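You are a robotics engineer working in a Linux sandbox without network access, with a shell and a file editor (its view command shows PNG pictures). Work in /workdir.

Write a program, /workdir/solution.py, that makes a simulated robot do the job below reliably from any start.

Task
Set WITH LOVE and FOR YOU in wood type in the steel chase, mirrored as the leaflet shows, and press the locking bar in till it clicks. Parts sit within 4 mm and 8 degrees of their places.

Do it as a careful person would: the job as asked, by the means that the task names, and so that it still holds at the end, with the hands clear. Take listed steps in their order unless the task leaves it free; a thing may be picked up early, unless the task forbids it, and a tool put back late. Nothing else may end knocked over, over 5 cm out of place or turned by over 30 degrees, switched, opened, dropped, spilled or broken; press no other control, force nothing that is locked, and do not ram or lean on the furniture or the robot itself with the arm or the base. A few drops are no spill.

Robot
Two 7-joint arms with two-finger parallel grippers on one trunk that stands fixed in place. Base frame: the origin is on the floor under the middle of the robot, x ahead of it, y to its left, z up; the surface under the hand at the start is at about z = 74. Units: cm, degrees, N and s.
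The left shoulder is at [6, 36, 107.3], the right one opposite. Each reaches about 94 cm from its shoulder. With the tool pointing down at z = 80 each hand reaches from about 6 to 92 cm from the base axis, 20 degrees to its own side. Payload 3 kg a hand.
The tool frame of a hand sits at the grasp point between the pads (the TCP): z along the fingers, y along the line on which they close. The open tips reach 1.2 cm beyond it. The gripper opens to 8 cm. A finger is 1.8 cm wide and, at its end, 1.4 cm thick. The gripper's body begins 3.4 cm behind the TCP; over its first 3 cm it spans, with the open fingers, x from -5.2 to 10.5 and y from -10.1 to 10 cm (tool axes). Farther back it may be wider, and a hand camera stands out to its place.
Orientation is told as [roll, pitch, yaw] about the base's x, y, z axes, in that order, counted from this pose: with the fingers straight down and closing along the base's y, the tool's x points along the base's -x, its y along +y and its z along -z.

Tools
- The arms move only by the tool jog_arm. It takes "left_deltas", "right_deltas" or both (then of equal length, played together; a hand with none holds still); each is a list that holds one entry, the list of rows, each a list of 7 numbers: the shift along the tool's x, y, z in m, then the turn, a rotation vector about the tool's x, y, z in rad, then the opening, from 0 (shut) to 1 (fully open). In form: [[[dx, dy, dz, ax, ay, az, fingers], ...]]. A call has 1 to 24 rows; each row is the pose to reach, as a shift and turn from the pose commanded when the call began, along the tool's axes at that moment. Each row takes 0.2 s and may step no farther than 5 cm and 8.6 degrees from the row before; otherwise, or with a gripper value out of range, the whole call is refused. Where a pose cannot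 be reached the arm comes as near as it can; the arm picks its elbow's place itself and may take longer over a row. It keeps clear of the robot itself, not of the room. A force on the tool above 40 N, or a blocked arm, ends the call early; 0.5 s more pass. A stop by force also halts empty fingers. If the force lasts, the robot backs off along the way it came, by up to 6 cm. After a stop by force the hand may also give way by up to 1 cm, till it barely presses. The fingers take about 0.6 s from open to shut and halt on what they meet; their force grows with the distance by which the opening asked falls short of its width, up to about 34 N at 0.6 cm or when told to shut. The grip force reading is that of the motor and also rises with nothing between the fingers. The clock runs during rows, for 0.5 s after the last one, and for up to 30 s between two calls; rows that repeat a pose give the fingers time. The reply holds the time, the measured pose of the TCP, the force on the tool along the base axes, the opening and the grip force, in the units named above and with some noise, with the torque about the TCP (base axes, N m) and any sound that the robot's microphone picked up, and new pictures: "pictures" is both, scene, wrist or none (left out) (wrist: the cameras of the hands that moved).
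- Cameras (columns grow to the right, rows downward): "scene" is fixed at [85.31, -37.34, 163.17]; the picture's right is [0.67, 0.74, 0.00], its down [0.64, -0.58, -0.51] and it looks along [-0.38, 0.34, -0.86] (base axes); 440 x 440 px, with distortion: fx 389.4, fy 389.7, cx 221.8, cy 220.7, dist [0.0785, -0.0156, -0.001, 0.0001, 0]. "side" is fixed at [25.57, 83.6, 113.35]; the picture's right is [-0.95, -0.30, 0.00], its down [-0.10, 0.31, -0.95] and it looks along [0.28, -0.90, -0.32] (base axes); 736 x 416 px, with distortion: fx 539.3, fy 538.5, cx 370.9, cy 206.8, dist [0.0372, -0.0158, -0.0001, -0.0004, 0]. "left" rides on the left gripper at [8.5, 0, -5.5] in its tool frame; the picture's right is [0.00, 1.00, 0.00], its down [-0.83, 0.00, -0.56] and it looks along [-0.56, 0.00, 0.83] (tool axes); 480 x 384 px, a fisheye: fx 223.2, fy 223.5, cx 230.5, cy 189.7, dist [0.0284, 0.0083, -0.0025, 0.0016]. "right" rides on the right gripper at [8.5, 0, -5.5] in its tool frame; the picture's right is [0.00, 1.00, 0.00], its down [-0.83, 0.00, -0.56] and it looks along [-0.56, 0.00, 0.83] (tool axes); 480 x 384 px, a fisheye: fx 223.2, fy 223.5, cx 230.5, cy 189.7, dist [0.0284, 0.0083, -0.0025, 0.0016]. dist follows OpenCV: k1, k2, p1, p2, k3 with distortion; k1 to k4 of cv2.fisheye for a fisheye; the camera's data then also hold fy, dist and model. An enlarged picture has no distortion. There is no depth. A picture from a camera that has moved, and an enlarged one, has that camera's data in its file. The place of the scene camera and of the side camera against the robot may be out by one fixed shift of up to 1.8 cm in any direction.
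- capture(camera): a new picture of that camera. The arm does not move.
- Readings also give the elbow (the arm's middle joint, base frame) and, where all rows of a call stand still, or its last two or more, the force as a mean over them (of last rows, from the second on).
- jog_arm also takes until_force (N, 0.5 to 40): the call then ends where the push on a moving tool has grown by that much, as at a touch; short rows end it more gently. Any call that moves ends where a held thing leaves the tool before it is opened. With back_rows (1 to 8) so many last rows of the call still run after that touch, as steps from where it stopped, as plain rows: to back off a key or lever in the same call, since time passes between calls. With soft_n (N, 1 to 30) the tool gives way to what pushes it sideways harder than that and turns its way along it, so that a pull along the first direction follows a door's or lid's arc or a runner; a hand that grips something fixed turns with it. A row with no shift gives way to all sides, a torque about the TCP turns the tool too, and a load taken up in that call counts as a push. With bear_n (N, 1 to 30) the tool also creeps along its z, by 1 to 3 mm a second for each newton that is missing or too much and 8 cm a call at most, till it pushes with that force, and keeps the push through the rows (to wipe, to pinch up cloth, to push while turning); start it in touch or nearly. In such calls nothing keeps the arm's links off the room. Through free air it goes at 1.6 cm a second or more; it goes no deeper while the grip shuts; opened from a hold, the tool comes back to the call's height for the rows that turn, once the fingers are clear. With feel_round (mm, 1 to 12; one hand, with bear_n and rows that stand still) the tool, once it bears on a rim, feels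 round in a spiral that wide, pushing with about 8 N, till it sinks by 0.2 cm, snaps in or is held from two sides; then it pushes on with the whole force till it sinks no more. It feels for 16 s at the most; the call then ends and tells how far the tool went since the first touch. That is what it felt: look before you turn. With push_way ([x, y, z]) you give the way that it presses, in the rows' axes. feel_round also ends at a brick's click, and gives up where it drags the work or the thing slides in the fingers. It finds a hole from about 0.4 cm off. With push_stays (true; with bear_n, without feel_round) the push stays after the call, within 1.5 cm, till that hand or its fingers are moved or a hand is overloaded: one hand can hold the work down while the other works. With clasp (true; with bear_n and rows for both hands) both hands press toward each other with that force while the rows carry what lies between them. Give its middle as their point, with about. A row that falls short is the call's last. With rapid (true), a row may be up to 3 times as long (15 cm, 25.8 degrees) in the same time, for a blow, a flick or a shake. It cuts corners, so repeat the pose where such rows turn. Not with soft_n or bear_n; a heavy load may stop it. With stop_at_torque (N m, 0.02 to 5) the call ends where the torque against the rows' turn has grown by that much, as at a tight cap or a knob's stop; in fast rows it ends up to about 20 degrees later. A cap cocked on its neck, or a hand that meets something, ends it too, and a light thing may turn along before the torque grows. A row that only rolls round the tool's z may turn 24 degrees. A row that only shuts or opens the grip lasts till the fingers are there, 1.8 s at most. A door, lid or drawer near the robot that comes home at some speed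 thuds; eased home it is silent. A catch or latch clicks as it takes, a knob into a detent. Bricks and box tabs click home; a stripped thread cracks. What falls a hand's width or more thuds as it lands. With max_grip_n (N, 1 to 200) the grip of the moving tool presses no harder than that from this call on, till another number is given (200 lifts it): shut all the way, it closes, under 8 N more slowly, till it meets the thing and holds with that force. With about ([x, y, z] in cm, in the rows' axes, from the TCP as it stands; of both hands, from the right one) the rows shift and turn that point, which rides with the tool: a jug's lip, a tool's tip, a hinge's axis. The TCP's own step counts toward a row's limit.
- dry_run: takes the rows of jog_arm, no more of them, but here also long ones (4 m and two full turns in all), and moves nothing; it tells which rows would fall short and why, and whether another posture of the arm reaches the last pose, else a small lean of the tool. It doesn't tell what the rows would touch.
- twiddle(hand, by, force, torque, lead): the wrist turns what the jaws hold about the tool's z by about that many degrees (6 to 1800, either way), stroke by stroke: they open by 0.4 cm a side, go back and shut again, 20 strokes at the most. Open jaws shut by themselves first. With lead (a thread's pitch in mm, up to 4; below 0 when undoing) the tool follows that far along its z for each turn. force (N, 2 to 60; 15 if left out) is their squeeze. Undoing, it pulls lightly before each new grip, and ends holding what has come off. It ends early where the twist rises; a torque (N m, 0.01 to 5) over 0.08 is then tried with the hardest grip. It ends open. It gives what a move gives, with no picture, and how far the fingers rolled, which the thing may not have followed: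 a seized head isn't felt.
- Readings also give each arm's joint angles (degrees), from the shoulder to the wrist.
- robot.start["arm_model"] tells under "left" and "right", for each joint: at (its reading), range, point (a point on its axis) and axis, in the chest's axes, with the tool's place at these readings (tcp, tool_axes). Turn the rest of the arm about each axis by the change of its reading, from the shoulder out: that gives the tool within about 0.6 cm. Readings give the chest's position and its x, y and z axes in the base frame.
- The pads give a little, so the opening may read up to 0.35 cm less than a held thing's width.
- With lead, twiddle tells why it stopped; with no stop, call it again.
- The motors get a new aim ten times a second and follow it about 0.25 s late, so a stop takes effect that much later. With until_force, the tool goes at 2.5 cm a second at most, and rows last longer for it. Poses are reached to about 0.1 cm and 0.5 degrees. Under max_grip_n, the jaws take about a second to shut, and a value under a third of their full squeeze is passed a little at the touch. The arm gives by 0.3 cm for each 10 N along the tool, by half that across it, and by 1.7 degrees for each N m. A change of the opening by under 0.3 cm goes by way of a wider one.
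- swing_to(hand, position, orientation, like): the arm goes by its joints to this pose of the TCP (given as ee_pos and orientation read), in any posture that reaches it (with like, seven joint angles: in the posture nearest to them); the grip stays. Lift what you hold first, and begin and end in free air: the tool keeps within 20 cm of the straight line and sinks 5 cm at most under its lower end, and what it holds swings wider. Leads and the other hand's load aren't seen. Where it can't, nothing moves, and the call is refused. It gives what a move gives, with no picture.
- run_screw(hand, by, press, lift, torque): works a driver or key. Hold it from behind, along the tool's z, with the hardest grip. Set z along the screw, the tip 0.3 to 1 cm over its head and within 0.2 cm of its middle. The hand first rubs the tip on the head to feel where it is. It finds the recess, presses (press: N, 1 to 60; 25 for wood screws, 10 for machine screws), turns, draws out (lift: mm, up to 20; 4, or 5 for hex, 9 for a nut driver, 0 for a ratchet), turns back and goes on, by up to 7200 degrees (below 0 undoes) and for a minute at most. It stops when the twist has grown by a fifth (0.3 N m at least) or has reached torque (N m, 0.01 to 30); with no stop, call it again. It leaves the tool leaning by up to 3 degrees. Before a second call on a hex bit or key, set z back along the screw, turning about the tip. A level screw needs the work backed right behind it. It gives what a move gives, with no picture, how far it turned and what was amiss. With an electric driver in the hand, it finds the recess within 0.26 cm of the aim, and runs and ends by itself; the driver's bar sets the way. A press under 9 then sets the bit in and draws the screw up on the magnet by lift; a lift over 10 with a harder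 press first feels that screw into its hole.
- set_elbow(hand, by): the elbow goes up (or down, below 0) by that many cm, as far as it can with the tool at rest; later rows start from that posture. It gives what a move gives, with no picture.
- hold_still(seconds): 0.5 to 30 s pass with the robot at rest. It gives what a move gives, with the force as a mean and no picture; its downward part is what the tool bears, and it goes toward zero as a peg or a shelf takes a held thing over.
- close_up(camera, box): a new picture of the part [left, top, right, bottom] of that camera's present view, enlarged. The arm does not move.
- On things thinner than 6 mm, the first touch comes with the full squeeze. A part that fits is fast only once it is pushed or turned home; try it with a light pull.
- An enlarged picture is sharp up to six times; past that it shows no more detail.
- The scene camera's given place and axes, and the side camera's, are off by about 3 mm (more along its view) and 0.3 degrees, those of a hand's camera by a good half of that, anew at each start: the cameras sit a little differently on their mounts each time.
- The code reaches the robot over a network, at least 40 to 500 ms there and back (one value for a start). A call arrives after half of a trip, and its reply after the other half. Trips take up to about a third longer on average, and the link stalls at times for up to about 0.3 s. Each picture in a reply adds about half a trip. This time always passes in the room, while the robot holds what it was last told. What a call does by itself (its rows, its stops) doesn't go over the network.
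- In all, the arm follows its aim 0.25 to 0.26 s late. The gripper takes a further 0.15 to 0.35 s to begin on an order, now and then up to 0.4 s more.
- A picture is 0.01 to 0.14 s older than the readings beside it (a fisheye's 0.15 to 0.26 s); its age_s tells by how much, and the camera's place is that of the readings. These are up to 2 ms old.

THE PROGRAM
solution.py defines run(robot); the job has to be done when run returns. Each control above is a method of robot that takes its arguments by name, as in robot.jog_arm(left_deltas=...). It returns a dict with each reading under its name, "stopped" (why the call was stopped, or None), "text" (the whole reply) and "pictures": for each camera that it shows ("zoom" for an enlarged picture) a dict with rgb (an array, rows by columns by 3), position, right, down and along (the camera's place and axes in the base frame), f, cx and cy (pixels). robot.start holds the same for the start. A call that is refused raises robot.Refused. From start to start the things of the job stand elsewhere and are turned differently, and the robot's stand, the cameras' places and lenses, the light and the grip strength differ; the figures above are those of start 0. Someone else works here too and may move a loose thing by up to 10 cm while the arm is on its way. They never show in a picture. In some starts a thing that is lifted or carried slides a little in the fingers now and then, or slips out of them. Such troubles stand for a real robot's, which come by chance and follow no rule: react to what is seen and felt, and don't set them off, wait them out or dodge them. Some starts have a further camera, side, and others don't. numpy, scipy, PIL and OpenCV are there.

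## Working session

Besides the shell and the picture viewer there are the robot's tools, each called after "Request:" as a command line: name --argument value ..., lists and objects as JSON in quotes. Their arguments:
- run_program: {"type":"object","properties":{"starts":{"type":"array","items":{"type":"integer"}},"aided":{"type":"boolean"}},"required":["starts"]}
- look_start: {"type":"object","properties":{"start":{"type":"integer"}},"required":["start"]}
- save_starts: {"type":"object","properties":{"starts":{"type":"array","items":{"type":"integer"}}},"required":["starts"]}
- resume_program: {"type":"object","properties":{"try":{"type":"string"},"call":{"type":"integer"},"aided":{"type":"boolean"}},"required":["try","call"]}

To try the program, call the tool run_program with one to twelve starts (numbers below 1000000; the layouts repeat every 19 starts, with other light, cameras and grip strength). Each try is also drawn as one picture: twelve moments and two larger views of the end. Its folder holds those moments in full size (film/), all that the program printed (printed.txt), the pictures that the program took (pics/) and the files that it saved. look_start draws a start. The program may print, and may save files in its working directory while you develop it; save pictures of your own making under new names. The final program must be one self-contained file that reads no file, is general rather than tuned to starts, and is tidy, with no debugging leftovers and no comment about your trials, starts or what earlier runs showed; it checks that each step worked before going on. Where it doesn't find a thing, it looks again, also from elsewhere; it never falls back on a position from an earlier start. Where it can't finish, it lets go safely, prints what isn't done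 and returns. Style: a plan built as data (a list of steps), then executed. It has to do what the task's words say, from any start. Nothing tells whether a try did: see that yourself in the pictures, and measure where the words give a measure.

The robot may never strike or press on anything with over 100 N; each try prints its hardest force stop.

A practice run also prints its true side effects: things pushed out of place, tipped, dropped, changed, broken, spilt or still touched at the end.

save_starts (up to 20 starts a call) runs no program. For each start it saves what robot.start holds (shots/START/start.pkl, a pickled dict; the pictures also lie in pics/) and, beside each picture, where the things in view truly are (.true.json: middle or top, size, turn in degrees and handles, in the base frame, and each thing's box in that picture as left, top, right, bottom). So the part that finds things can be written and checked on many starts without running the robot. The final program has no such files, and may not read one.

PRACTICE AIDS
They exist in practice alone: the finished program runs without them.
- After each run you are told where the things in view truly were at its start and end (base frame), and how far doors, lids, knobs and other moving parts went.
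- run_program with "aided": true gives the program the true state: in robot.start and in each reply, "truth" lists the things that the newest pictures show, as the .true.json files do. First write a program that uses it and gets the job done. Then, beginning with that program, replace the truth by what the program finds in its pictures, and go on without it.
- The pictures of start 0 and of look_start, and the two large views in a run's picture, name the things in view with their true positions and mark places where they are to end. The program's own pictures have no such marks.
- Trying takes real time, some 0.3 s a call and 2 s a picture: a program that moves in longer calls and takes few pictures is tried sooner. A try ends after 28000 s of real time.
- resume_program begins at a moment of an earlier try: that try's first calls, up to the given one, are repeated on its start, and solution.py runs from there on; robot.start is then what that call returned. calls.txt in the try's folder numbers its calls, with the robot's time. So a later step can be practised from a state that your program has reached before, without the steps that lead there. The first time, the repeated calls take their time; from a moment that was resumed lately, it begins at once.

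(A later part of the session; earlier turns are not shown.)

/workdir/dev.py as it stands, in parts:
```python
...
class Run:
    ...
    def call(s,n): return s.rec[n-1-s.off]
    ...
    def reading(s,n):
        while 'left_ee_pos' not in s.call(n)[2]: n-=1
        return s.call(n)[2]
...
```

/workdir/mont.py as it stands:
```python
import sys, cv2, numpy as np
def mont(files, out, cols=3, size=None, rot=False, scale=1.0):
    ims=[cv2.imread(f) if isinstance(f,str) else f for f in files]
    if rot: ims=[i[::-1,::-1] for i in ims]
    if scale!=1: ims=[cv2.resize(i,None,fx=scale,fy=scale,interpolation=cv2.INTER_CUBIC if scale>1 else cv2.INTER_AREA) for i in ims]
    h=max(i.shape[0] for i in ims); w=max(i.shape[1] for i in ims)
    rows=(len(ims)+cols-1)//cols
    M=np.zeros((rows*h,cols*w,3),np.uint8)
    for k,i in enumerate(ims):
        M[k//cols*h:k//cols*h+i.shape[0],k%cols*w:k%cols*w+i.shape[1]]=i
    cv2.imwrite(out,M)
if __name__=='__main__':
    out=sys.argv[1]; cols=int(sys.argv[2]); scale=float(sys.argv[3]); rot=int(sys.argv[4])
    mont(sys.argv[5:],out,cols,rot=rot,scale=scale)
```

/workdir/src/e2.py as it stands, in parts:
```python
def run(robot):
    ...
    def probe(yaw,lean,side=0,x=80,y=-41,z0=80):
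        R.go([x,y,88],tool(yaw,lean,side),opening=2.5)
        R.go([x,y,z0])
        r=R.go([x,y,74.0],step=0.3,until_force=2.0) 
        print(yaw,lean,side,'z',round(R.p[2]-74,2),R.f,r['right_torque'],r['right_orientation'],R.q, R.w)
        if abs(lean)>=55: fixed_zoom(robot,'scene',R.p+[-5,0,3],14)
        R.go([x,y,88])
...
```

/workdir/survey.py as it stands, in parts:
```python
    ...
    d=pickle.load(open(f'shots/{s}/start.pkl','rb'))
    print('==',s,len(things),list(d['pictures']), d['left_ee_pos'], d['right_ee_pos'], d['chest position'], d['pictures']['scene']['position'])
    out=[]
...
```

```bash
cd /workdir && cat src/k_work.py src/l_set.py
```

```text
# ---------------------------------------------------------------- getting about and looking

class Looker:
    """Moves the hands safely and keeps the knowledge of the bench up to date."""

    def __init__(self, robot):
        self.left, self.right = self.hands = Hand(robot, 'left'), Hand(robot, 'right')
        self.bench = None

    def hands_for(self, point):
        """Both hands, the one on the point's side first."""
        return self.hands if self.bench.chase.into(point)[1] > 0 else self.hands[::-1]

    def room(self, hand, pose):
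        points = hand_points(round(max(hand.width, hand.opening), 1))
        if hand.load:
            points = np.vstack([points, hand.load.pose.out(box_corners(hand.load.half))])
        return self.bench.room(pose.out(points))

    def routes(self, start, goal):
        yield [goal]
        for back, height in itertools.product((0, 5, 10, 20), (8, 14)):
            level = self.bench.chase.p[2] + height
            rise, fall = (end.raised(max(0, level - end.p[2])) for end in (start, goal))
            inward = self.bench.chase.R @ (-back, 0, 0)
            yield [rise.shifted(inward), fall.shifted(inward), goal]
            yield [rise, rise.shifted(inward), fall.shifted(inward), fall, goal]

    def travel(self, hand, goal):
        """Takes a hand to a pose, clear of everything."""
        wanted = min(1.5, self.room(hand, hand.aim), self.room(hand, goal)) - 0.1
        for route in self.routes(hand.aim, goal):
            if all(self.room(hand, pose) > wanted for pose in hand.path(hand.aim, route, 2.5)):
                hand.move(*route)
                return
        raise Trouble(f'the {hand.name} hand has no free way')

    def park(self, hand):
        """Takes a hand out of the way, and its arm back to the usual posture."""
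        try:
            if np.linalg.norm(hand.aim.p - hand.park.p) > 2:
                self.travel(hand, hand.park)
            if hand.is_contorted():
                hand.swing_to_park()
        except OutOfReach:
            for shift in ((-3, 0, 6), (0, 0, 6), (-3, 0, 0)) * 3:
                if self.bench.room(hand.aim.out(hand_points(FULL_OPENING)), most=12) < 12:
                    with contextlib.suppress(OutOfReach):
                        hand.move(hand.aim.shifted(shift))
            hand.swing_to_park()

    def make_ready(self, hand):
        """Gives a hand the bench to itself."""
        for each in self.hands:
            if each is not hand or each.is_contorted() and not each.load:
                self.park(each)

    def stand_at(self, hand, poses):
        """Takes a hand to the first of these poses that is free. Tells whether one was."""
        self.make_ready(hand)
        for pose in poses:
            if hand.can_turn_to(pose) and self.room(hand, pose) > 1.5 and hand.reaches([pose]):
                self.travel(hand, pose)
                return True
        return False

    def stand_by_chase(self, hand, offset, yaw, lean=0):
        """Stands at an offset from the chase, mirrored for the right hand, or a bit further back."""
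        x, y, z = offset
        return self.stand_at(hand, (self.bench.chase @ Pose(
            np.array([x - back, y * hand.side, z]), tool_axes(-hand.side * yaw, lean))
            for back in (0, 3, 6, 10)))

    def find_fixtures(self):
        """Finds the chase and the leaflet from well in front of them."""
        hand, views, chase = self.right, [], None
        self.left.move(self.left.park)
        for y, height in ((20, -6), (48, -6), (34, 2), (6, -2)):
            hand.move(Pose(hand.shoulder + (32, y, height), tool_axes(0, -33)))
            views.append(hand.capture())
            chase = chase or spot_chase(views[-1], TABLE_HEIGHT + TABLE_BELOW)
            if chase and len(views) > 1:
                self.bench = Bench(chase)
                hand.eye.tint = mat_colour(views[0], chase)
                self.bench.leaflet = find_leaflet(views, chase)
                if self.bench.leaflet:
                    return
        raise Trouble('the chase and the leaflet were not found')

    def measure_chase(self):
        """Measures the chase from all round, which also tells how the cameras really sit."""
        bench, views = self.bench, []
        corners = box_corners(np.r_[CHASE_INSIDE + CHASE_WALL + 1, 0])
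        for hand in self.hands[::-1]:
            for offset, yaw, lean in CHASE_STATIONS:
                if self.stand_by_chase(hand, offset, yaw, lean):
                    if not any(view.eye is hand.eye for view in views):
                        hand.eye.tint = mat_colour(hand.capture(), bench.chase)
                    views.append(hand.zoom(bench.chase.out(corners)))
        chase, _ = fit_chase(views, bench.chase, (1.2, 0.8, 0.6), False)
        bench.chase, error = fit_chase(views, chase, (0.6, 0.5, 0.3, 0.2, 0.12, 0.1, 0.1), True)
        if error > 0.06:
            raise Trouble('the chase could not be measured')

    def zoom_on_strangers(self, hand, view):
        """Enlarged pictures of the unknown wood on the hand's side of the table."""
        def span(points):
            return np.ptp(view.project(points), axis=0).max()

        groups = []
        for part in self.bench.strange_wood(view):
            if self.bench.chase.into(part)[:, 1].mean() * hand.side < -3:
                continue
            around = part.mean(axis=0) + box_corners(np.r_[np.ptp(part, axis=0)[:2] / 2 + 0.7, 1.3])
            group = min(groups, key=lambda group: span(np.vstack([*group, around])), default=None)
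            if group and span(np.vstack([*group, around])) < 110:
                group.append(around)
            else:
                groups.append([around])
        return [hand.zoom(np.vstack(group)) for group in groups]

    def survey(self):
        """Looks over the whole table, and closely at whatever is new on it."""
        bench, wide, sharp = self.bench, [], []
        for hand in sorted(self.hands, key=lambda hand: -np.linalg.norm(hand.aim.p - hand.park.p)):
            hand.opening = FULL_OPENING
            for offset, yaw in SURVEY_STATIONS:
                if self.stand_by_chase(hand, offset, yaw):
                    wide.append(hand.capture())
                    bench.forget_missing(wide[-1])
                    sharp += self.zoom_on_strangers(hand, wide[-1])
        bench.mat = bench.mat or find_mat(wide, bench.chase)
        bench.lumps, known = [], list(bench.things)
        bench.add_bars(wide)
        bench.add_blocks(wide, sharp, bench.grid())
        doubtful = [thing for thing in bench.things if thing not in known and thing.sort not in BARS
                    and (thing.rivals or thing.pose.R[2, 2] < 0.99)]
        for thing in sorted(doubtful + bench.lumps, key=lambda thing: thing.pose.p[1]):
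            if thing in bench.things + bench.lumps:
                self.study(thing)

    def study(self, thing):
        """Looks at a block from four sides and makes it out anew. Gives what it found there."""
        bench, point = self.bench, thing.pose.p
        hand, views = self.hands_for(point)[0], []
        hand.opening = FULL_OPENING
        for side in sorted((-135, -45, 45, 135), reverse=hand.twist(hand.aim) > 0):
            poses = (Pose(point, tool_axes(hand.easy_yaw(point) + side + aside)) @ Pose(offset)
                     for offset, aside in itertools.product(STUDY_OFFSETS, (0, 20, -20)))
            if self.stand_at(hand, poses):
                views.append(hand.zoom(point + box_corners(np.array([3.8, 3.8, 1.5]))))
        if len(views) < 2:
            return []
        bench.things = bench.others(thing)
        known = len(bench.things)
        bench.lumps = [lump for lump in bench.lumps if np.linalg.norm(lump.pose.p - point) > 2]
        bench.add_blocks(views, views, bench.grid(point, (2.5, 2.5)))
        return bench.things[known:]

    def close_view(self, hand, thing):
        """A sharp view of a thing from where the hand is, without what hides or adjoins it."""
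        view = hand.zoom(thing.pose.out(box_corners(thing.half + 1.2)))
        if thing.sort in BARS:
            return view
        part, camera = Cutout(view, thing.pose.p, 3.0), view.pose.p
        others = self.bench.others(thing)
        nearer = [other for other in others if np.linalg.norm(other.pose.p - camera)
                  < np.linalg.norm(thing.pose.p - camera) + 0.5]
        own = cv2.erode(part.cover([thing], 0), np.ones((7, 7)))
        part.usable &= (part.cover(nearer) == 0) & (part.cover(others) <= own)
        return part

    def confirm(self, hand, thing):
        """Measures a thing again from close by. Tells whether it is there."""
        view = self.close_view(hand, thing)
        found = thing.fitted([view], (0.5, 0.3, 0.15, 0.1), self.bench.prior(thing))
        if found.misfit([view]) > (0.4 if thing.sort in BARS else 0.2):
            self.bench.things.remove(thing)
            return False
        thing.pose = found.pose
        return True

    def look_in_hand(self, hand):
        """Measures how the load sits between the pads."""
        held = hand.held()
        view, axes = self.close_view(hand, held), hand.pose.R
        spin = 10 if held.sort == LOCKING_BAR else 0.1
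        guesses = [held.fitted([view], (0.4, 0.2, 0.1, 0.1),
                               near(held.pose, (0.3, 0.02, 0.05), (0.1, 1, spin), axes))]
        if guesses[0].misfit([view]) > (0.2 if held.sort in BARS else 0.08):
            for x, z, tilt in itertools.product((-0.5, 0.5), (0, 0.6), (-12, 0, 12)):
                slid = Pose(held.pose.p + axes @ (x, 0, z), axes @ turn('y', tilt) @ axes.T @ held.pose.R)
                guesses.append(replace(held, pose=slid).fitted(
                    [view], (0.6, 0.4, 0.2, 0.1, 0.1), near(slid, (1, 0.02, 1), (0.1, 15, spin), axes)))
        best = min(guesses, key=lambda guess: guess.misfit([view]) + 0.02 * (guess is not guesses[0]))
        if best.misfit([view]) > (0.4 if held.sort in BARS else 0.2):
            raise Trouble(f'the {held.sort} does not sit as expected in the fingers')
        hand.load.pose = hand.pose.inverse() @ best.pose


# ---------------------------------------------------------------- the job

@dataclass
class Step:
    """A part and its place in the chase's frame."""
    sort: str
    x: float
    y: float = 0.0
    ends_line: bool = False

    def holds(self):
        """Where the tool may be when the part is home: offset, height over the bed, and yaw."""
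        if self.sort == SPACING_BAR:
            return [(np.array([0, -along * np.sign(yaw), 0]), 1.5, yaw)
                    for along in (1, 2.5, -1, 4, -3) for yaw in (90, -90)]
        if self.sort == LOCKING_BAR:
            return [(np.array([0.25, 0, 0]), 2.75, yaw) for yaw in (0, 180)]
        off_neighbour = max(0, FINGER_WIDTH / 2 + 0.25 - body_half(self.sort)[0])
        return [(np.array([0, off_neighbour, 0]), 2.6, yaw) for yaw in (90, -90)]


def line(sorts, x):
    """The steps for a line. Seen from the robot it runs from right to left, as type does."""
    widths = np.array([2 * body_half(sort)[0] for sort in sorts])
    gap = (2 * CHASE_INSIDE[1] - widths.sum()) / (len(sorts) + 1)
    middles = np.cumsum(widths + gap) - widths / 2 - CHASE_INSIDE[1]
    return [Step(sort, x, y, y == middles[-1]) for sort, y in zip(sorts, middles)]


PLAN = [
    Step(SPACING_BAR, NOTCH_X),
    *line([*'WITH', SPACE, *'LOVE'], FAR_LINE),
    *line([HEART, *'FOR', SPACE, *'YOU', HEART], NEAR_LINE),
    Step(LOCKING_BAR, LOCKING_X),
]


class Typesetter(Looker):
    def choose(self, sort):
        """The loose thing that is most likely of this sort and the least trouble."""
        def doubt(thing):
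            rivals = [rival.sort for rival in thing.rivals]
            if thing.sort == sort:
                return bool(rivals) + 0.5 * (thing.pose.R[2, 2] < 0.99)
            return 2 if sort in rivals else np.inf

        for again in (False, True):
            loose = [thing for thing in self.bench.things if not thing.is_set and doubt(thing) < np.inf]
            if loose:
                return min(loose, key=doubt)
            if not again:
                self.survey()
        raise Trouble(f'no {sort} was found')

    def first_in_reach(self, carries):
        for carry in itertools.islice(carries, 12):
            self.make_ready(carry.hand)
            if carry.hand.reaches([away(carry.take, HOVER), carry.take, carry.leave.raised(HOVER),
                                   carry.leave]):
                return carry
        return None

    def pick(self, carry):
        hand, thing = carry.hand, carry.thing
        hand.opening = carry.opening
        self.travel(hand, away(carry.take, HOVER))
        if not self.confirm(hand, thing):
            raise Trouble(f'the {thing.sort} is not where it was')
        if not fit_fingers(self.bench, carry):
            return False
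        hand.opening, take = carry.opening, carry.take
        hand.settle(away(take, 2.2))
        if hand.feel(take):
            raise Trouble(f'the fingers met something on the way to the {thing.sort}')
        hand.settle(take)
        hand.set_opening(0)
        hand.jog_still(2)
        width = KNOB_WIDTH if thing.sort == LOCKING_BAR else 2 * np.abs(carry.load.R[1]) @ thing.half
        if not width - 0.45 < hand.width < carry.opening - 0.2:
            hand.set_opening(carry.opening)
            raise Trouble(f'the fingers did not get hold of the {thing.sort}')
        self.bench.things.remove(thing)
        missed = hand.pose.into(take.p) * (1, 0, 1)
        hand.load = replace(thing, pose=carry.load.shifted(missed))
        hand.move(away(take, 1.5), away(take, HOVER), step=1.5)
        return True

    def let_go(self, hand, opening):
        """Opens the fingers and lifts them clear. Gives the thing as it was left."""
        thing, hand.load = hand.held(), None
        self.bench.things.append(thing)
        hand.set_opening(opening)
        hand.jog_still(2)
        hand.move(away(hand.aim, 2), step=0.6)
        hand.move(away(hand.aim, HOVER - 2))
        return thing

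    def put_down(self, hand, target):
        """Puts the load down on the mat and looks how it has come to lie."""
        self.travel(hand, (target @ hand.load.pose.inverse()).raised(HOVER - 1))
        hand.move((target @ hand.load.pose.inverse()).raised(2.5))
        hand.feel(hand.aim.raised(-3.2), force=2.5)
        thing = self.let_go(hand, hand.width + 1.2)
        if thing.sort not in BARS:
            for block in self.study(thing):
                block.is_staged = True

    def stage(self, thing):
        """Brings a block into the open, and face up if that can be done in the same move."""
        hands = self.hands_for(thing.pose.p)
        sure_of_face = all(rival.pose.R[:, 2] @ thing.pose.R[:, 2] > 0.8 for rival in thing.rivals)
        carry = None
        if not thing.upright and (sure_of_face or thing.is_staged):
            carry = self.first_in_reach(staging_carries(self.bench, hands, thing, flip=True))
        carry = carry or self.first_in_reach(staging_carries(self.bench, hands, thing, flip=False))
        if not carry:
            raise Trouble(f'there is no way to take hold of the {thing.sort}')
        if self.pick(carry):
            self.put_down(carry.hand, carry.target)

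    def fetch(self, step):
        """Gets the part of a step into a hand, held so that it can go in."""
        for _ in range(6):
            thing = self.choose(step.sort)
            hands = self.hands_for(thing.pose.p)
            carry = thing.sort == step.sort and self.first_in_reach(
                setting_carries(self.bench, hands, thing, step))
            if carry and self.pick(carry):
                return carry
            if not carry and thing.sort in BARS:
                break
            if not carry:
                self.stage(thing)
        raise Trouble(f'the {step.sort} could not be taken up the right way')

    def over(self, carry, x, y, z, yaw=0.0):
        """The tool's pose that has the load at an offset from its place, in the chase's axes."""
        place = Pose(carry.target.p + self.bench.chase.R @ (x, y, z), turn('z', yaw) @ carry.target.R)
        return place @ carry.hand.load.pose.inverse()

    def height(self, carry):
        """How high the load is over its place."""
        return carry.hand.held().pose.p[2] - carry.target.p[2]

    def wiggle(self, carry, x, y, offsets):
        """Bears lightly on the load and works it about till it is down. Tells whether it is."""
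        for first in range(0, len(offsets), 12):
            if self.height(carry) < 0.25:
                break
            level = self.height(carry)
            carry.hand.jog([self.over(carry, x + dx, y + dy, level, yaw)
                            for dx, dy, yaw in offsets[first:first + 12] for _ in range(2)], bear_n=4)
        return self.height(carry) < 0.25

    def lay_spacing_bar(self, step, carry):
        hand = carry.hand
        self.travel(hand, self.over(carry, 0, 0, 4))
        self.look_in_hand(hand)
        hand.settle(self.over(carry, 0, 0, 1.5), 0.04)
        hand.feel(self.over(carry, 0, 0, -0.3), step=0.1)
        if not self.wiggle(carry, 0, 0, spiral(0.25, 0.25, 0.8, 96)):
            raise Trouble('the spacing bar does not go into its notches')
        return self.let_go(hand, 3.0)

    def set_block(self, step, carry):
        hand, ledge = carry.hand, CHASE_DEPTH + 0.15
        self.travel(hand, self.over(carry, 2.8 * np.sign(step.x), 0, 4.5))
        self.look_in_hand(hand)
        aside, entry = -0.2 * (step.x < 0), -0.12 if step.ends_line else 0.3
        hand.settle(self.over(carry, aside, 0.3, 2.9))
        if not hand.feel(self.over(carry, aside, 0.3, ledge)):
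            hand.move(self.over(carry, 0, entry, ledge), step=0.15)
            hand.feel(self.over(carry, 0, entry, -0.3), step=0.15)
        if not self.wiggle(carry, 0, entry, spiral(0.25, 0.25, 0, 36)):
            raise Trouble(f'the {step.sort} does not go down into the chase')
        hand.move(self.over(carry, 0, 0, self.height(carry) + 0.04), step=0.1)
        return self.let_go(hand, BLOCK_DEPTH + 0.4)

    def lock(self, step, carry):
        hand, ledge = carry.hand, CHASE_DEPTH + 0.2
        self.travel(hand, self.over(carry, 1.0, 0, 4.5))
        self.look_in_hand(hand)
        hand.settle(self.over(carry, 0.6, 0, 2.9))
        hand.heard = ''
        if not hand.feel(self.over(carry, 0.6, 0, ledge)):
            hand.move(self.over(carry, -0.08, 0, ledge), step=0.1)
            hand.feel(self.over(carry, -0.08, 0, -0.3), step=0.1)
        self.wiggle(carry, -0.05, 0, spiral(0.15, 0.25, 0.6, 48))
        for force in (10, 20, 30):
            if 'click' not in hand.heard:
                hand.jog([hand.aim] * 10, bear_n=force)
        if 'click' not in hand.heard:
            raise Trouble('the locking bar did not click')
        return self.let_go(hand, 3.5)

    def carry_out(self, step):
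        carry = self.fetch(step)
        action = {SPACING_BAR: self.lay_spacing_bar, LOCKING_BAR: self.lock}.get(step.sort, self.set_block)
        thing = action(step, carry)
        if not self.confirm(carry.hand, thing):
            raise Trouble(f'the {step.sort} is not to be seen in its place')
        off = np.linalg.norm(thing.pose.p - carry.target.p)
        if off > 0.35 or angle_between(thing.pose.R, carry.target.R) > 6:
            raise Trouble(f'the {step.sort} does not sit in its place')
        thing.is_set = True

    def clear_hands(self):
        """Lifts the hands off whatever they were at, and puts down what they hold."""
        for hand in self.hands:
            if self.room(hand, hand.aim) < 1.5:
                hand.move(away(hand.aim, 4), step=1.0)
            if hand.load:
                thing = hand.held()
                carry = Carry(hand, thing, hand.load.pose.inverse(), hand.load.pose, None, hand.width)
                flat = least_turn(nearest_axis(thing.pose.R, UP), UP) @ thing.pose.R
                if not fit_landing(self.bench, carry, flat, free_spots(self.bench, thing)):
                    raise Trouble(f'there is no room to put the {thing.sort} down')
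                self.put_down(hand, carry.target)

    def work(self, step):
        for tries_left in range(4, -1, -1):
            try:
                return self.carry_out(step)
            except Trouble as trouble:
                print(f'Trouble: {trouble}.')
                self.clear_hands()
                if not tries_left:
                    raise
                self.survey()


def spiral(x, y, yaw, count):
    """Offsets that swing wider and wider in x, y and yaw, each at its own pace."""
    return [((0.25 + 0.75 * k / count) * np.array([x, y, yaw]) * np.sin(np.array([1.3, 0.47, 0.8]) * k))
            for k in range(1, count + 1)]


def run(robot):
    setter, done = Typesetter(robot), 0
    try:
        setter.find_fixtures()
        setter.measure_chase()
        setter.survey()
        for step in PLAN:
            setter.work(step)
            done += 1
        print('Both lines are set and the locking bar has clicked.')
    except (Trouble, robot.Refused) as trouble:
        print(f'Stopped: {trouble}. Not set:', ', '.join(step.sort for step in PLAN[done:]))
    if setter.bench:
        for hand in setter.hands:
            setter.park(hand)
```

```bash
cd /workdir && cat dbg.py dev.py build.py ed.py w/opt.py; ls runs
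```

```text
# ---- development wrapper
import pickle as _pk, time as _tm, traceback as _tb, base64 as _b64, zlib as _zl
np.set_printoptions(precision=2, suppress=True, linewidth=200)
_S = dict(n=0, t=0.0, rec=[], log=None, setter=None, depth=0)
def LOG(*a):
    if _S['log'] is None: _S['log'] = open('log.txt', 'w')
    print(f"[{_S['n']:4d} {_S['t']:6.1f}]" + ' ' * _S['depth'], *a, file=_S['log'], flush=True)
def _plain(o):
    if isinstance(o, Hand): return {'__c': 'HandState', **{k: _plain(v) for k, v in o.__dict__.items() if k in ('aim', 'opening', 'load', 'eye', 'name')}}
    if isinstance(o, (Pose, Slab, Bar, Block, Bench, Eye)): return {'__c': type(o).__name__, **{k: _plain(v) for k, v in o.__dict__.items()}}
    if isinstance(o, (list, tuple)): return type(o)(_plain(v) for v in o)
    return o
def _rich(o):
    if isinstance(o, dict) and '__c' in o:
        d = {k: _rich(v) for k, v in o.items() if k != '__c'}
        if o['__c'] == 'HandState': return d
        x = object.__new__(globals()[o['__c']]); x.__dict__.update(d); return x
    if isinstance(o, (list, tuple)): return type(o)(_rich(v) for v in o)
    return o
def _d(o):
    if isinstance(o, (Block, Bar)):
        R = o.pose.R
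        return f"{o.sort}@{o.pose.p} tilt{np.degrees(np.arccos(np.clip(R[2,2],-1,1))):.0f} yaw{heading(R[:,0]):.1f}" + (' riv' + ','.join(r.sort + f'({r.pose.R[:,2]@R[:,2]:.0f})' for r in o.rivals) if getattr(o, 'rivals', 0) else '')
    if isinstance(o, Slab): return f'slab@{o.pose.p} {o.half} x{o.pose.R[:,0]}'
    if isinstance(o, Pose): return f'{o.p} yaw{heading(o.R[:,1])-90:.1f} lean{np.degrees(np.arcsin(o.R[2,0])):.1f} roll{np.degrees(np.arcsin(o.R[2,1])):.1f}'
    if isinstance(o, Hand): return o.name
    if isinstance(o, Step): return o.sort
    if isinstance(o, Carry): return f'{o.hand.name} {_d(o.thing)} take {_d(o.take)} open{o.opening:.1f} leave {_d(o.leave)}'
    if isinstance(o, (list, tuple)): return '[' + '; '.join(map(_d, o[:6])) + ']'
    if isinstance(o, (View,)): return 'view'
    return str(o)[:60]
class _Proxy:
    def __init__(s, r): s.r = r; s.start = r.start; s.Refused = r.Refused
    def __getattr__(s, name):
        def call(**kw):
            _S['n'] += 1
            rep = getattr(s.r, name)(**kw)
            _S['t'] = rep.get('t', _S['t'])
            _S['rec'].append((name, kw, {**rep, 'pictures': {k: {a: b for a, b in v.items() if a != 'rgb'} for k, v in rep.get('pictures', {}).items()}}))
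            snd = [l for l in rep['text'].split('\n') if any(w in l.lower() for w in ('sound', 'click', 'thud', 'heard'))]
            if snd: LOG('SOUND', snd)
            if name == 'jog_arm' and (rep['stopped'] or len(kw) > 1):
                h = 'left' if 'left_deltas' in kw else 'right'
                LOG('  jog', {k: v for k, v in kw.items() if 'deltas' not in k}, np.array(rep[h + '_ee_pos']), np.array(rep[h + '_orientation']), 'F', np.array(rep[h + '_wrist_force']), 'w', rep[h + '_gripper_width'], (rep['stopped'] or '')[:90])
            if name == 'dry_run' and 'fall short' in rep['text']: LOG('  dry', rep['text'][:200].replace('\n', ' '))
            return rep
        return call
def _wrap(cls, name, after=None):
    f = getattr(cls, name)
    def g(self, *a, **k):
        LOG('>', name, *map(_d, a)); _S['depth'] += 1
        try: r = f(self, *a, **k)
        except Trouble as e: _S['depth'] -= 1; LOG('!', name, e); raise
        _S['depth'] -= 1
        if after: after(self, r, *a)
        return r
    setattr(cls, name, g)
def _things(self, *a):
    for t in self.bench.things + self.bench.lumps:
        if not getattr(t, 'is_set', 0): LOG('    ', _d(t))
def _save(name):
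    s = _S['setter']; _pk.dump(dict(n=_S['n'], bench=_plain(s.bench), hands=_plain(s.hands)), open(name, 'wb'))
_mis = {}
for _c in (Block, Bar):
    def _m(self, views, _f=_c.misfit):
        r = _f(self, views); _mis['last'] = r; _mis.setdefault('all', []).append(round(float(r), 2)); return r
    _c.misfit = _m
_wrap(Looker, 'find_fixtures', lambda s, r: LOG('chase', _d(s.bench.chase), 'leaflet', _d(s.bench.leaflet)))
_wrap(Looker, 'measure_chase', lambda s, r: LOG('chase', s.bench.chase.p, heading(s.bench.chase.R[:, 0]), [(h.eye.error.p, np.degrees(to_rotvec(h.eye.error.R))) for h in s.hands]))
_wrap(Looker, 'survey', lambda s, r: (LOG('mat', _d(s.bench.mat)), _things(s)))
_wrap(Looker, 'study', lambda s, r, t: LOG('=', _d(r), f"mf {_mis.get('last',9):.2f}"))
_wrap(Looker, 'confirm', lambda s, r, h, t: LOG('=', r, _d(t), 'in chase', s.bench.chase.into(t.pose.p), f"mf {_mis.get('last',9):.2f}"))
def _lih(self, hand, _f=Looker.look_in_hand):
    a = hand.load.pose; _mis['all'] = []
    try: _f(self, hand)
    finally: LOG('in hand: moved', hand.load.pose.p - a.p, np.degrees(to_rotvec(hand.load.pose.R @ a.R.T)), 'w', hand.width, 'mf', _mis['all'][0], _mis['last'])
Looker.look_in_hand = _lih
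for _n in ('pick', 'stage', 'put_down', 'clear_hands'): _wrap(Typesetter, _n)
def _wig(self, carry, *a, _f=Typesetter.wiggle):
    LOG('wiggle from', round(self.height(carry), 2), 'at', self.bench.chase.R.T @ (carry.hand.held().pose.p - carry.target.p))
    r = _f(self, carry, *a); LOG('wiggle ->', r, self.bench.chase.R.T @ (carry.hand.held().pose.p - carry.target.p)); return r
Typesetter.wiggle = _wig
def _work(self, step, _f=Typesetter.work):
    k = [s is step for s in PLAN].index(True)
    if k < RESUME_STEP: return
    if k >= STOP_STEP: raise Trouble('dev stop')
    _save(f'state{k:02d}.pkl'); LOG('==== STEP', k, step.sort, np.round([step.x, step.y], 2))
    return _f(self, step)
Typesetter.work = _work
RESUME_STEP, STOP_STEP, RESUME_STATE = 0, 99, None
def _init(self, robot, _f=Typesetter.__init__):
    _f(self, robot); _S['setter'] = self
    if RESUME_STATE:
        st = _pk.loads(_zl.decompress(_b64.b64decode(RESUME_STATE))); self.bench = _rich(st['bench']); _S['n'] = st['n']
        for h, d in zip(self.hands, _rich(st['hands'])): h.__dict__.update(d)
        skip = [1]
        self.find_fixtures = self.measure_chase = lambda: None
        self.survey = lambda: skip.pop() if skip else Typesetter.survey(self)
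Typesetter.__init__ = _init
_run = run
def run(robot):
    t0 = _tm.process_time()
    try: _run(_Proxy(robot))
    except Exception: LOG(_tb.format_exc()); print(_tb.format_exc()[-700:])
    LOG('cpu', _tm.process_time() - t0)
    _pk.dump(({**robot.start, 'pictures': {k: {a: b for a, b in v.items() if a != 'rgb'} for k, v in robot.start['pictures'].items()}}, _S['rec']), open('rec.pkl', 'wb'))
    if _S['setter'] and _S['setter'].bench: _save('state_end.pkl')
import json, cv2, numpy as np, glob, sys
sys.path.insert(0,'src')
from explib import proj, rpy, tool
from mont import mont
def load(f):
    c=json.load(open(f.replace('.png','.json')))
    for k in ('position','right','down','along','dist'):
        if k in c: c[k]=np.array(c[k],float)
    c['rgb']=cv2.imread(f)[:,:,::-1].copy()
    return c
def rect(c,x0,x1,y0,y1,z,s):
    # picture as seen from robot: up=+x, left=+y
    X,Y=np.meshgrid(np.arange(x1,x0,-1/s),np.arange(y1,y0,-1/s),indexing='ij')
    uv=proj(c,np.stack([X.ravel(),Y.ravel(),np.full(X.size,z)],1)).reshape(X.shape+(2,)).astype(np.float32)
    return cv2.remap(c['rgb'],uv[...,0],uv[...,1],cv2.INTER_LINEAR)
def ray(c,u,v):
    d=c['right']*(u-c['cx'])/c['f']+c['down']*(v-c['cy'])/c.get('fy',c['f'])+c['along']; return d/np.linalg.norm(d)
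def tri(obs):
    A=np.zeros((3,3));b=np.zeros(3)
    for c,u,v in obs:
        d=ray(c,u,v); M=np.eye(3)-np.outer(d,d); A+=M; b+=M@c['position']
    return np.linalg.solve(A,b)
def survey(s,run='008'):
    import pickle
    d=f'runs/{run}_start{s}'; C,log=pickle.load(open(d+'/log.pkl','rb'))
    fs=sorted(f for f in glob.glob(d+'/pics/*.png') if '/000_' not in f)
    assert len(fs)==len(log)
    return C,[(t,h,f) for (t,h),f in zip(log,fs)]
def truth(s):
    things={}
    for f in glob.glob(f'shots/{s%19}/pics/*.true.json'):
        for t in json.load(open(f))['things']: things[(t['name'],tuple(t['centre']))]=t
    return list(things.values())
def eyes_of(s):
    import pickle, sol
    d=pickle.load(open(f'shots/{s%19}/start.pkl','rb'))
    return {h:sol.Eye(sol.Pose(np.array(d[h+'_ee_pos']),rpy(*d[h+'_orientation'])).inverse()@sol.camera_pose(d['pictures'][h])) for h in ('left','right')}
def views_of(s,pin=False):
    import sol
    C,L=survey(s); E=eyes_of(s)
    V=[]
    for t,h,f in L:
        v=sol.View(load(f),E[h],8.0); v.tag=t; v.hand=h; v.file=f; V.append(v)
    ch=sol.spot_chase(V[0],76.1)
    for h in E: E[h].tint=sol.mat_colour([v for v in V if v.hand==h and v.tag=='S1f'][0],ch)
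    CV=[v for v in V if v.tag[0]=='C']
    ch,q=sol.fit_chase(CV,ch,(0.8,0.6),False)
    ch,q=sol.fit_chase(CV,ch,(0.6,0.5,0.3,0.2,0.12,0.1,0.1),True,*([1e-3] if pin else []))
    return V,ch,q,E

def overlay(v,pose,edges,mat,reach=0.15,k=2):
    import sol
    im=cv2.resize(v.rgb[:,:,::-1],None,fx=k,fy=k,interpolation=cv2.INTER_CUBIC)
    P,A,g=sol.probe(v,mat,pose,edges,reach)
    for p,a,d in zip(P,A,g):
        u=(v.project(p)+.5)*k-.5; w=(v.project(p+a*d)+.5)*k-.5
        cv2.circle(im,tuple(np.round(u).astype(int)),1,(0,255,0),-1); cv2.circle(im,tuple(np.round(w).astype(int)),1,(0,0,255),-1)
    return im
def cached(s):
    import pickle,os,sol
    C,L=survey(s); E=eyes_of(s); f=f'w/cal{s}.pkl'
    if not os.path.exists(f):
        V,ch,q,E=views_of(s,True); pickle.dump((ch.p,ch.R,{h:(e.error.p,e.error.R,e.tint) for h,e in E.items()}),open(f,'wb'))
    p,R,cal=pickle.load(open(f,'rb')); V=[]
    for h,(a,b,t) in cal.items(): E[h].error=sol.Pose(a,b); E[h].tint=t
    for t,h,f in L:
        v=sol.View(load(f),E[h],8.0); v.tag=t; v.hand=h; v.file=f; V.append(v)
    return V,sol.Pose(p,R),E

def recorded(run):
    """start, list of (name, kwargs, reply) with picture files attached; call n is rec[n-1-offset]"""
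    import pickle
    st,rec=pickle.load(open(f'runs/{run}/rec.pkl','rb'))
    fs=sorted((f for f in glob.glob(f'runs/{run}/pics/*.png') if '/000_' not in f),key=lambda f:int(f.split('/')[-1].split('_')[0]))
    ps=[p for r in rec for p in r[2]['pictures'].values()]
    for p,f in zip(ps[::-1],fs[::-1]): p['file']=f
    for k,p in st['pictures'].items(): p['rgb']=np.zeros((384,480,3),np.uint8)
    return st,rec
def rgb(p):
    p['rgb']=cv2.imread(p['file'])[:,:,::-1].copy(); return p
def rich(o):
    import sol
    if isinstance(o, dict) and '__c' in o:
        d = {k: rich(v) for k, v in o.items() if k != '__c'}
        if o['__c'] == 'HandState': return d
        x = object.__new__(getattr(sol,o['__c'])); x.__dict__.update(d); return x
    if isinstance(o, (list, tuple)): return type(o)(rich(v) for v in o)
    return o
def state(run,k):
    import pickle
    s=pickle.load(open(f'runs/{run}/state{k:02d}.pkl' if k!='end' else f'runs/{run}/state_end.pkl','rb'))
    return s['n'],rich(s['bench']),{h['name']:h for h in rich(s['hands'])}
class Run:
    def __init__(s,run,k='end'):
        s.st,s.rec=recorded(run); n,s.bench,s.hands=state(run,k); s.off=state(run,'end')[0]-len(s.rec)
    def call(s,n): return s.rec[n-1-s.off]
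    def pics(s,a,b): return [n for n in range(a,b+1) if s.call(n)[2]['pictures']]
    def reading(s,n):
        while 'left_ee_pos' not in s.call(n)[2]: n-=1
        return s.call(n)[2]
    def file(s,n): return list(s.call(n)[2]['pictures'].values())[0]['file']
    def view(s,n):
        import sol
        name,kw,rep=s.call(n); h=kw['camera']
        return sol.View(rgb(list(rep['pictures'].values())[0]),s.hands[h]['eye'],s.reading(n)[h+'_gripper_width'])
def draw(v,things,k=1):
    im=cv2.resize(v.rgb[:,:,::-1],None,fx=k,fy=k,interpolation=cv2.INTER_CUBIC)
    import sol,itertools
    for t in things:
        for pose,half in t.boxes():
            C=pose.out(sol.box_corners(half))
            if v.pose.into(C)[:,2].min()<1: continue
            for i,j in itertools.combinations(range(8),2):
                if bin(i^j).count('1')==1:
                    U=(v.project(np.linspace(C[i],C[j],12))+.5)*k-.5
                    cv2.polylines(im,[np.round(U.clip(-3000,3000)*16).astype(np.int32)],False,(0,255,0),1,cv2.LINE_AA,4)
    return im
import sys,glob
parts=sorted(glob.glob('/workdir/src/[a-z]*_*.py'))
txt=''.join(open(p).read() for p in parts)
open('/workdir/sol.py','w').write(txt)
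extra=''.join('\n\n'+open(f).read() for f in sys.argv[1:] if f!='final')
if sys.argv[1:]: open('/workdir/solution.py','w').write(txt+extra)
def sub(p,*pairs):
    p='/workdir/src/'+p if '/' not in p else p
    t=open(p).read()
    for a,b in zip(pairs[::2],pairs[1::2]):
        assert t.count(a)==1,(p,a,t.count(a))
        t=t.replace(a,b)
    open(p,'w').write(t)
STOP_STEP=4
002_start1
003_start0
004_start0
005_start0
006_start0
007_start0
007_start19
008_start0
008_start1
008_start2
008_start3
008_start4
008_start5
008_start6
008_start7
008_start8
008_start9
009_start0
009_start2
009_start3
010_start0
010_start2
010_start3
```

View /workdir/start0/pics/000_scene.png

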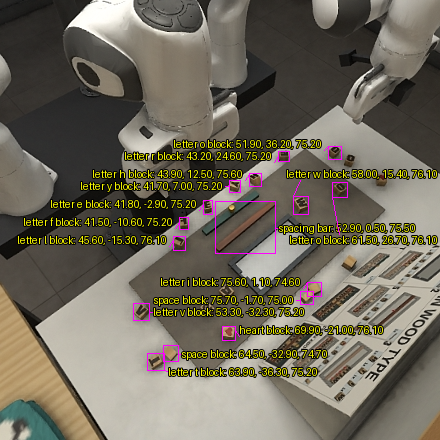

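```bash
cd /workdir && ls runs/010_start2 runs/010_start2/film | head -50; grep -v ' dry ' runs/010_start2/log.txt | cut -c1-190 | head -90
```

```text
runs/010_start2:
calls.txt
film
film.png
log.txt
pics
printed.txt
rec.pkl
solution.py
state00.pkl
state01.pkl
state02.pkl
state03.pkl
state_end.pkl

runs/010_start2/film:
00_0s.png
01_21s.png
02_47s.png
03_65s.png
04_107s.png
05_129s.png
06_167s.png
07_199s.png
08_247s.png
09_291s.png
10_360s.png
11_407s.png
[   0    0.0] > find_fixtures
[   5    7.5] chase [52.75 -4.75 76.1 ] yaw0.0 lean0.0 roll0.0 leaflet slab@[80.48  1.49 83.76] [16.  22.5  8. ] x[ 0.51 -0.04  0.86]
[   5    7.5] > measure_chase
[  34   46.5] chase [53.27 -4.52 76.23] -0.2250197566218631 [(array([ 0.06,  0.06, -0.22]), array([-0.02,  0.1 ,  0.05])), (array([-0.01,  0.17, -0.01]), array([-0.05,  0.18,  0.22]))]
[  34   46.5] > survey
[  81   84.1]  > study slab@[ 27.27 -54.51  75.53] [1.5 1.5 1.4] x[1. 0. 0.]
[  98  122.2]  = [] mf 0.38
[  98  122.2]  > study L@[ 32.55 -10.33  75.38] tilt90 yaw100.6 rivE(1),F(1),F(1),E(1),L(1)
[ 151  122.2]  = [] mf 0.38
[ 151  122.2]  > study slab@[41.52 16.74 75.53] [1.5 1.5 1.4] x[1. 0. 0.]
[ 164  151.8]  = [] mf 0.38
[ 164  151.8]  > study H@[46.25 27.5  75.74] tilt24 yaw42.3
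[ 176  164.9]  = [H@[46.18 27.52 75.65] tilt25 yaw42.3] mf 0.11
[ 176  164.9]  > study Y@[40.32 28.77 75.17] tilt90 yaw124.7 rivY(1),R(1),V(1),V(1),R(1)
[ 188  179.0]  = [O@[40.21 28.74 75.22] tilt90 yaw77.1 rivU(1),U(1)] mf 0.07
[ 188  179.0]  > study Y@[54.35 29.17 75.17] tilt90 yaw-167.9 rivY(1),T(1),T(1),S(1),R(1)
[ 200  193.0]  = [O@[54.31 29.24 75.22] tilt90 yaw-103.7 rivR(1),U(1),U(1)] mf 0.06
[ 200  193.0] mat slab@[47.16 -4.83 74.58] [11.98 12.18  0.45] x[ 1. -0.  0.]
[ 200  193.0]      locking bar@[31.81 17.48 74.73] tilt2 yaw86.3
[ 200  193.0]      spacing bar@[42.84 -4.47 75.63] tilt0 yaw90.4
[ 200  193.0]      L@[38.15 -3.77 76.09] tilt0 yaw134.5
[ 200  193.0]      L@[ 32.55 -10.33  75.38] tilt90 yaw100.6 rivE(1),F(1),F(1),E(1),L(1)
[ 200  193.0]      O@[ 43.06 -19.28  76.06] tilt0 yaw175.3
[ 200  193.0]      A@[ 52.85 -20.13  76.05] tilt1 yaw-87.7
[ 200  193.0]      Y@[48.97 15.57 76.11] tilt2 yaw96.8
[ 200  193.0]      V@[ 31.55 -23.54  75.19] tilt0 yaw-22.2
[ 200  193.0]      W@[58.61 23.63 76.13] tilt1 yaw118.1
[ 200  193.0]      T@[ 62.32 -32.87  76.05] tilt0 yaw136.7
[ 200  193.0]      heart@[ 36.57 -20.07  76.04] tilt2 yaw-45.6
[ 200  193.0]      S@[ 52.89 -25.99  76.06] tilt1 yaw-84.3
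[ 200  193.0]      F@[ 33.66 -38.11  75.19] tilt0 yaw66.6
[ 200  193.0]      I@[32.7  -2.95 75.19] tilt0 yaw171.5
[ 200  193.0]      space@[35.65 10.28 76.06] tilt0 yaw172.8
[ 200  193.0]      R@[56.56 33.19 75.19] tilt0 yaw120.1
[ 200  193.0]      space@[ 55.92 -35.16  75.98] tilt0 yaw64.7
[ 200  193.0]      heart@[39.52 32.44 75.19] tilt0 yaw64.9
[ 200  193.0]      H@[46.18 27.52 75.65] tilt25 yaw42.3
[ 200  193.0]      O@[40.21 28.74 75.22] tilt90 yaw77.1 rivU(1),U(1)
[ 200  193.0]      O@[54.31 29.24 75.22] tilt90 yaw-103.7 rivR(1),U(1),U(1)
[ 200  193.0] ==== STEP 0 spacing bar [-0.94  0.  ]
[ 201  193.0] > pick left spacing bar@[42.84 -4.47 75.63] tilt0 yaw90.4 take [42.83 -3.47 76.53] yaw-89.6 lean0.0 roll0.0 open2.2 leave [52.34 -3.51 76.83] yaw-90.2 lean-0.0 roll0.0
[ 203  200.0]  > confirm left spacing bar@[42.84 -4.47 75.63] tilt0 yaw90.4
[ 204  200.0]  = True spacing bar@[42.85 -4.49 75.63] tilt0 yaw90.8 in chase [-10.42  -0.01  -0.6 ] mf 0.00
[ 207  205.3]    jog {'until_force': 3.0} [42.79 -3.37 76.57] [  0.2   0.2 -89. ] F [ 0.8 -0.9  0.1] w 2.21 
[ 215  214.5] in hand: moved [ 0.   -0.02 -0.  ] [-0.   -0.27 -0.02] w 1.52 mf 0.0 0.0
[ 219  220.9]   jog {'until_force': 3.0} [52.29 -3.47 77.73] [ -0.2   0.2 -90.1] F [-0.5 -0.4  1. ] w 1.52 stopped in row 9 (left hand): the force on the tool changed by as much as was asked
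[ 220  221.8] wiggle from 0.86 at [-0.13  0.08  0.86]
[ 221  226.5]   jog {'bear_n': 4} [52.33 -3.61 76.88] [ -0.1   0.4 -90.2] F [-0.3  4.4  3.4] w 1.52 
[ 222  228.0]   jog {'bear_n': 4} [52.35 -3.62 76.92] [  0.5   0.3 -90.2] F [ 0.7 -0.4 -0.1] w 1.52 
[ 222  228.0] wiggle -> True [ 0.   -0.06  0.02]
[ 226  233.2] > confirm left spacing bar@[52.34 -4.57 75.95] tilt1 yaw89.8
[ 227  233.2] = True spacing bar@[52.31 -4.55 75.93] tilt0 yaw89.7 in chase [-0.96 -0.04 -0.3 ] mf 0.00
[ 227  233.2] ==== STEP 1 W [ 1.34 -7.66]
[ 227  233.2] > stage W@[58.61 23.63 76.13] tilt1 yaw118.1
[ 228  233.2]  > pick left W@[58.61 23.63 76.13] tilt1 yaw118.1 take [58.6  23.64 76.63] yaw28.1 lean-0.0 roll-0.9 open4.8 leave [41.19  3.99 76.59] yaw-180.0 lean0.6 roll0.0
[ 229  237.7]   > confirm left W@[58.61 23.63 76.13] tilt1 yaw118.1
[ 230  237.7]   = True W@[58.6  23.66 76.09] tilt1 yaw118.1 in chase [ 5.22 28.2  -0.14] mf 0.05
[ 234  244.3]     jog {'until_force': 3.0} [58.62 23.61 76.52] [-0.2  0.  28. ] F [ 0.  -0.8  0.2] w 4.81 
[ 240  252.5]  > put_down left [41.2   3.99 76.09] yaw-90.0 lean0.0 roll-0.0
[ 244  263.6]     jog {'until_force': 2.5} [41.41  4.02 76.51] [ -0.1   0.7 180. ] F [0.3 0.4 0.5] w 3.14 stopped in row 12 (left hand): the force on the tool changed by as much as was asked
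[ 249  269.8]   > study W@[41.3   4.01 76.  ] tilt0 yaw-90.0
[ 261  283.1]   = [W@[41.32  3.97 76.09] tilt0 yaw-91.3] mf 0.08
[ 262  283.1] > pick left W@[41.32  3.97 76.09] tilt0 yaw-91.3 take [41.32  3.97 77.63] yaw-91.3 lean-0.0 roll-0.0 open4.1 leave [ 54.58 -12.18  77.93] yaw-90.2 lean-0.0 roll0.0
[ 263  288.4]  > confirm left W@[41.32  3.97 76.09] tilt0 yaw-91.3
[ 264  288.4]  = True W@[41.28  4.   76.09] tilt0 yaw-90.2 in chase [-12.03   8.47  -0.14] mf 0.05
[ 268  294.8]    jog {'until_force': 3.0} [41.13  4.1  77.59] [  0.3   0.1 -90.2] F [ 0.1 -0.1 -1.2] w 4.11 
[ 276  305.0] in hand: moved [ 0.01 -0.03  0.01] [-0.01 -0.24 -0.01] w 2.41 mf 0.04 0.043878273177636234
[ 280  311.2]   jog {'until_force': 3.0} [ 54.61 -11.89  79.04] [  0.2   0.2 -90.2] F [ 0.   0.7 -0.3] w 2.41 
[ 282  315.0]   jog {'until_force': 3.0} [ 54.63 -11.89  77.92] [  0.1   0.2 -90.2] F [-0.9  0.2 -0.3] w 2.41 stopped in row 9 (left hand): the force on the tool changed by as much as was as
[ 283  315.9] wiggle from -0.01 at [ 0.03  0.31 -0.01]
[ 283  315.9] wiggle -> True [ 0.03  0.31 -0.01]
[ 288  322.9] > confirm left W@[ 54.55 -12.14  76.49] tilt0 yaw-90.2
[ 289  322.9] = True W@[ 54.56 -12.14  76.39] tilt0 yaw-90.2 in chase [ 1.32 -7.62  0.16] mf 0.05
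[ 289  322.9] ==== STEP 2 I [ 1.34 -5.38]
[ 290  322.9] > pick left I@[32.7  -2.95 75.19] tilt0 yaw171.5 take [33.2  -3.02 76.73] yaw-188.5 lean-0.0 roll-0.0 open4.1 leave [54.6  -9.4  77.93] yaw-90.2 lean-0.0 roll0.0
[ 291  326.7]  > confirm left I@[32.7  -2.95 75.19] tilt0 yaw171.5
[ 292  326.7]  = True I@[32.78 -2.99 75.19] tilt0 yaw170.5 in chase [-20.5    1.44  -1.04] mf 0.06
[ 296  333.1]    jog {'until_force': 3.0} [33.21 -2.97 76.69] [ -0.1   0.  170.4] F [-0.4 -0.2 -0.8] w 4.15 
[ 304  344.8] in hand: moved [ 0.14 -0.    0.02] [-0.   -0.37  0.  ] w 2.42 mf 0.04 0.04420898794300329
[ 308  350.9]   jog {'until_force': 3.0} [54.5  -9.36 79.  ] [  0.3   0.1 -90.2] F [0.1 1.  0.2] w 2.42 
[ 310  354.6]   jog {'until_force': 3.0} [54.55 -9.19 78.02] [  0.3   0.1 -90.2] F [ 0.   0.1 -0.2] w 2.42 stopped in row 9 (left hand): the force on the tool changed by as much as was asked
[ 311  355.5] wiggle from 0.13 at [-0.04  0.38  0.13]
[ 311  355.5] wiggle -> True [-0.04  0.38  0.13]
[ 316  362.4] > confirm left I@[54.61 -9.8  76.54] tilt0 yaw-90.2
[ 317  362.4] = True I@[54.56 -9.86 76.39] tilt0 yaw-89.7 in chase [ 1.31 -5.34  0.16] mf 0.10
[ 317  362.4] ==== STEP 3 T [ 1.34 -3.7 ]
[ 319  366.3] > pick right T@[ 62.32 -32.87  76.05] tilt0 yaw136.7 take [ 62.44 -32.98  77.59] yaw-43.3 lean0.3 roll0.0 open4.1 leave [54.6  -8.07 77.93] yaw89.8 lean0.0 roll-0.0
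[ 320  369.2]  > confirm right T@[ 62.32 -32.87  76.05] tilt0 yaw136.7
[ 321  369.2]  = True T@[ 62.42 -32.74  76.08] tilt0 yaw136.3 in chase [  9.26 -28.19  -0.15] mf 0.03
[ 324  374.4]    jog {'until_force': 3.0} [ 62.57 -32.87  77.84] [  0.1  -0.1 -44. ] F [ 0.3 -0.5  0.3] w 4.08 
```

```bash
cd /workdir && export OMP_NUM_THREADS=1 && python3 build.py && cat > t22.py <<'E'
from dev import *
import sol,re,collections
seen=collections.OrderedDict()
for run in ('010_start0','010_start2','010_start3','009_start2'):
    r=Run(run)
    for name,kw,rep in r.rec:
        if name=='dry_run':
            k=re.sub(r'[-\d.]+','#',rep['text'])
            k=re.sub(r'(#, )+','#, ',k)
            seen.setdefault(k[-150:],[]).append(rep['text'])
for k,v in list(seen.items())[:7]: print(len(v),v[0][:520],'\n')
print(r.rec[-1][2].keys())
r=Run('010_start2')
for n in (97,98,99,100): print(n,r.call(n)[0],r.reading(n)['right_joint angles'],r.reading(n)['right_ee_pos'],r.reading(n)['right_orientation'])
E
python3 t22.py
```

```text
323 every row is in reach 

19 right hand would fall short: row 1, 2 (row 1: the arm would meet the robot's body; short by 1.7 cm and 34.0 degrees; another posture of the arm reaches the last pose) 

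179 right hand would fall short: row 2 (row 2: joint 4, 7 at its end (1 is at the shoulder); short by 0.2 cm and 3.0 degrees; another posture of the arm reaches the last pose) 

96 right hand would fall short: row 1, 2 (row 1: joint 4, 7 at its end (1 is at the shoulder); short by 23.4 cm and 42.0 degrees; another posture of the arm reaches the last pose) 

20 right hand would fall short: row 1 (row 1: joint 4 at its end (1 is at the shoulder); short by 11.6 cm and 13.0 degrees; another posture of the arm reaches the last pose) 

34 right hand would fall short: row 1 (row 1: joint 4, 7 at its end (1 is at the shoulder); short by 9.7 cm and 6.0 degrees; no clear posture reaches the last pose from here; it does with the tool turned by [2.0, -15.0, 0.0] degrees about the base axes) 

27 right hand would fall short: row 4, 5 (row 4: the arm would meet the robot's body; short by 1.8 cm and 65.0 degrees; no clear posture reaches the last pose from here; it does with the tool turned by [9.0, 12.0, 0.0] degrees about the base axes) 

dict_keys(['stopped', 'text', 't', 'left_ee_pos', 'left_orientation', 'left_wrist_force', 'left_torque', 'left_gripper_width', 'left_gripper_force', 'left_joint angles', 'left_elbow', 'right_ee_pos', 'right_orientation', 'right_wrist_force', 'right_torque', 'right_gripper_width', 'right_gripper_force', 'right_joint angles', 'right_elbow', "right joints allow a turn about the tool's z of", 'chest position', 'chest axes', 'pictures'])
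97 jog_arm [6.8, -14.7, -62.2, 173.7, -44.1, 18.9, 118.9] [27.34, -54.65, 83.53] [-0.5, 0.1, -131.0]
98 close_up [6.8, -14.7, -62.2, 173.7, -44.1, 18.9, 118.9] [27.34, -54.65, 83.53] [-0.5, 0.1, -131.0]
99 dry_run [6.8, -14.7, -62.2, 173.7, -44.1, 18.9, 118.9] [27.34, -54.65, 83.53] [-0.5, 0.1, -131.0]
100 dry_run [6.8, -14.7, -62.2, 173.7, -44.1, 18.9, 118.9] [27.34, -54.65, 83.53] [-0.5, 0.1, -131.0]
```

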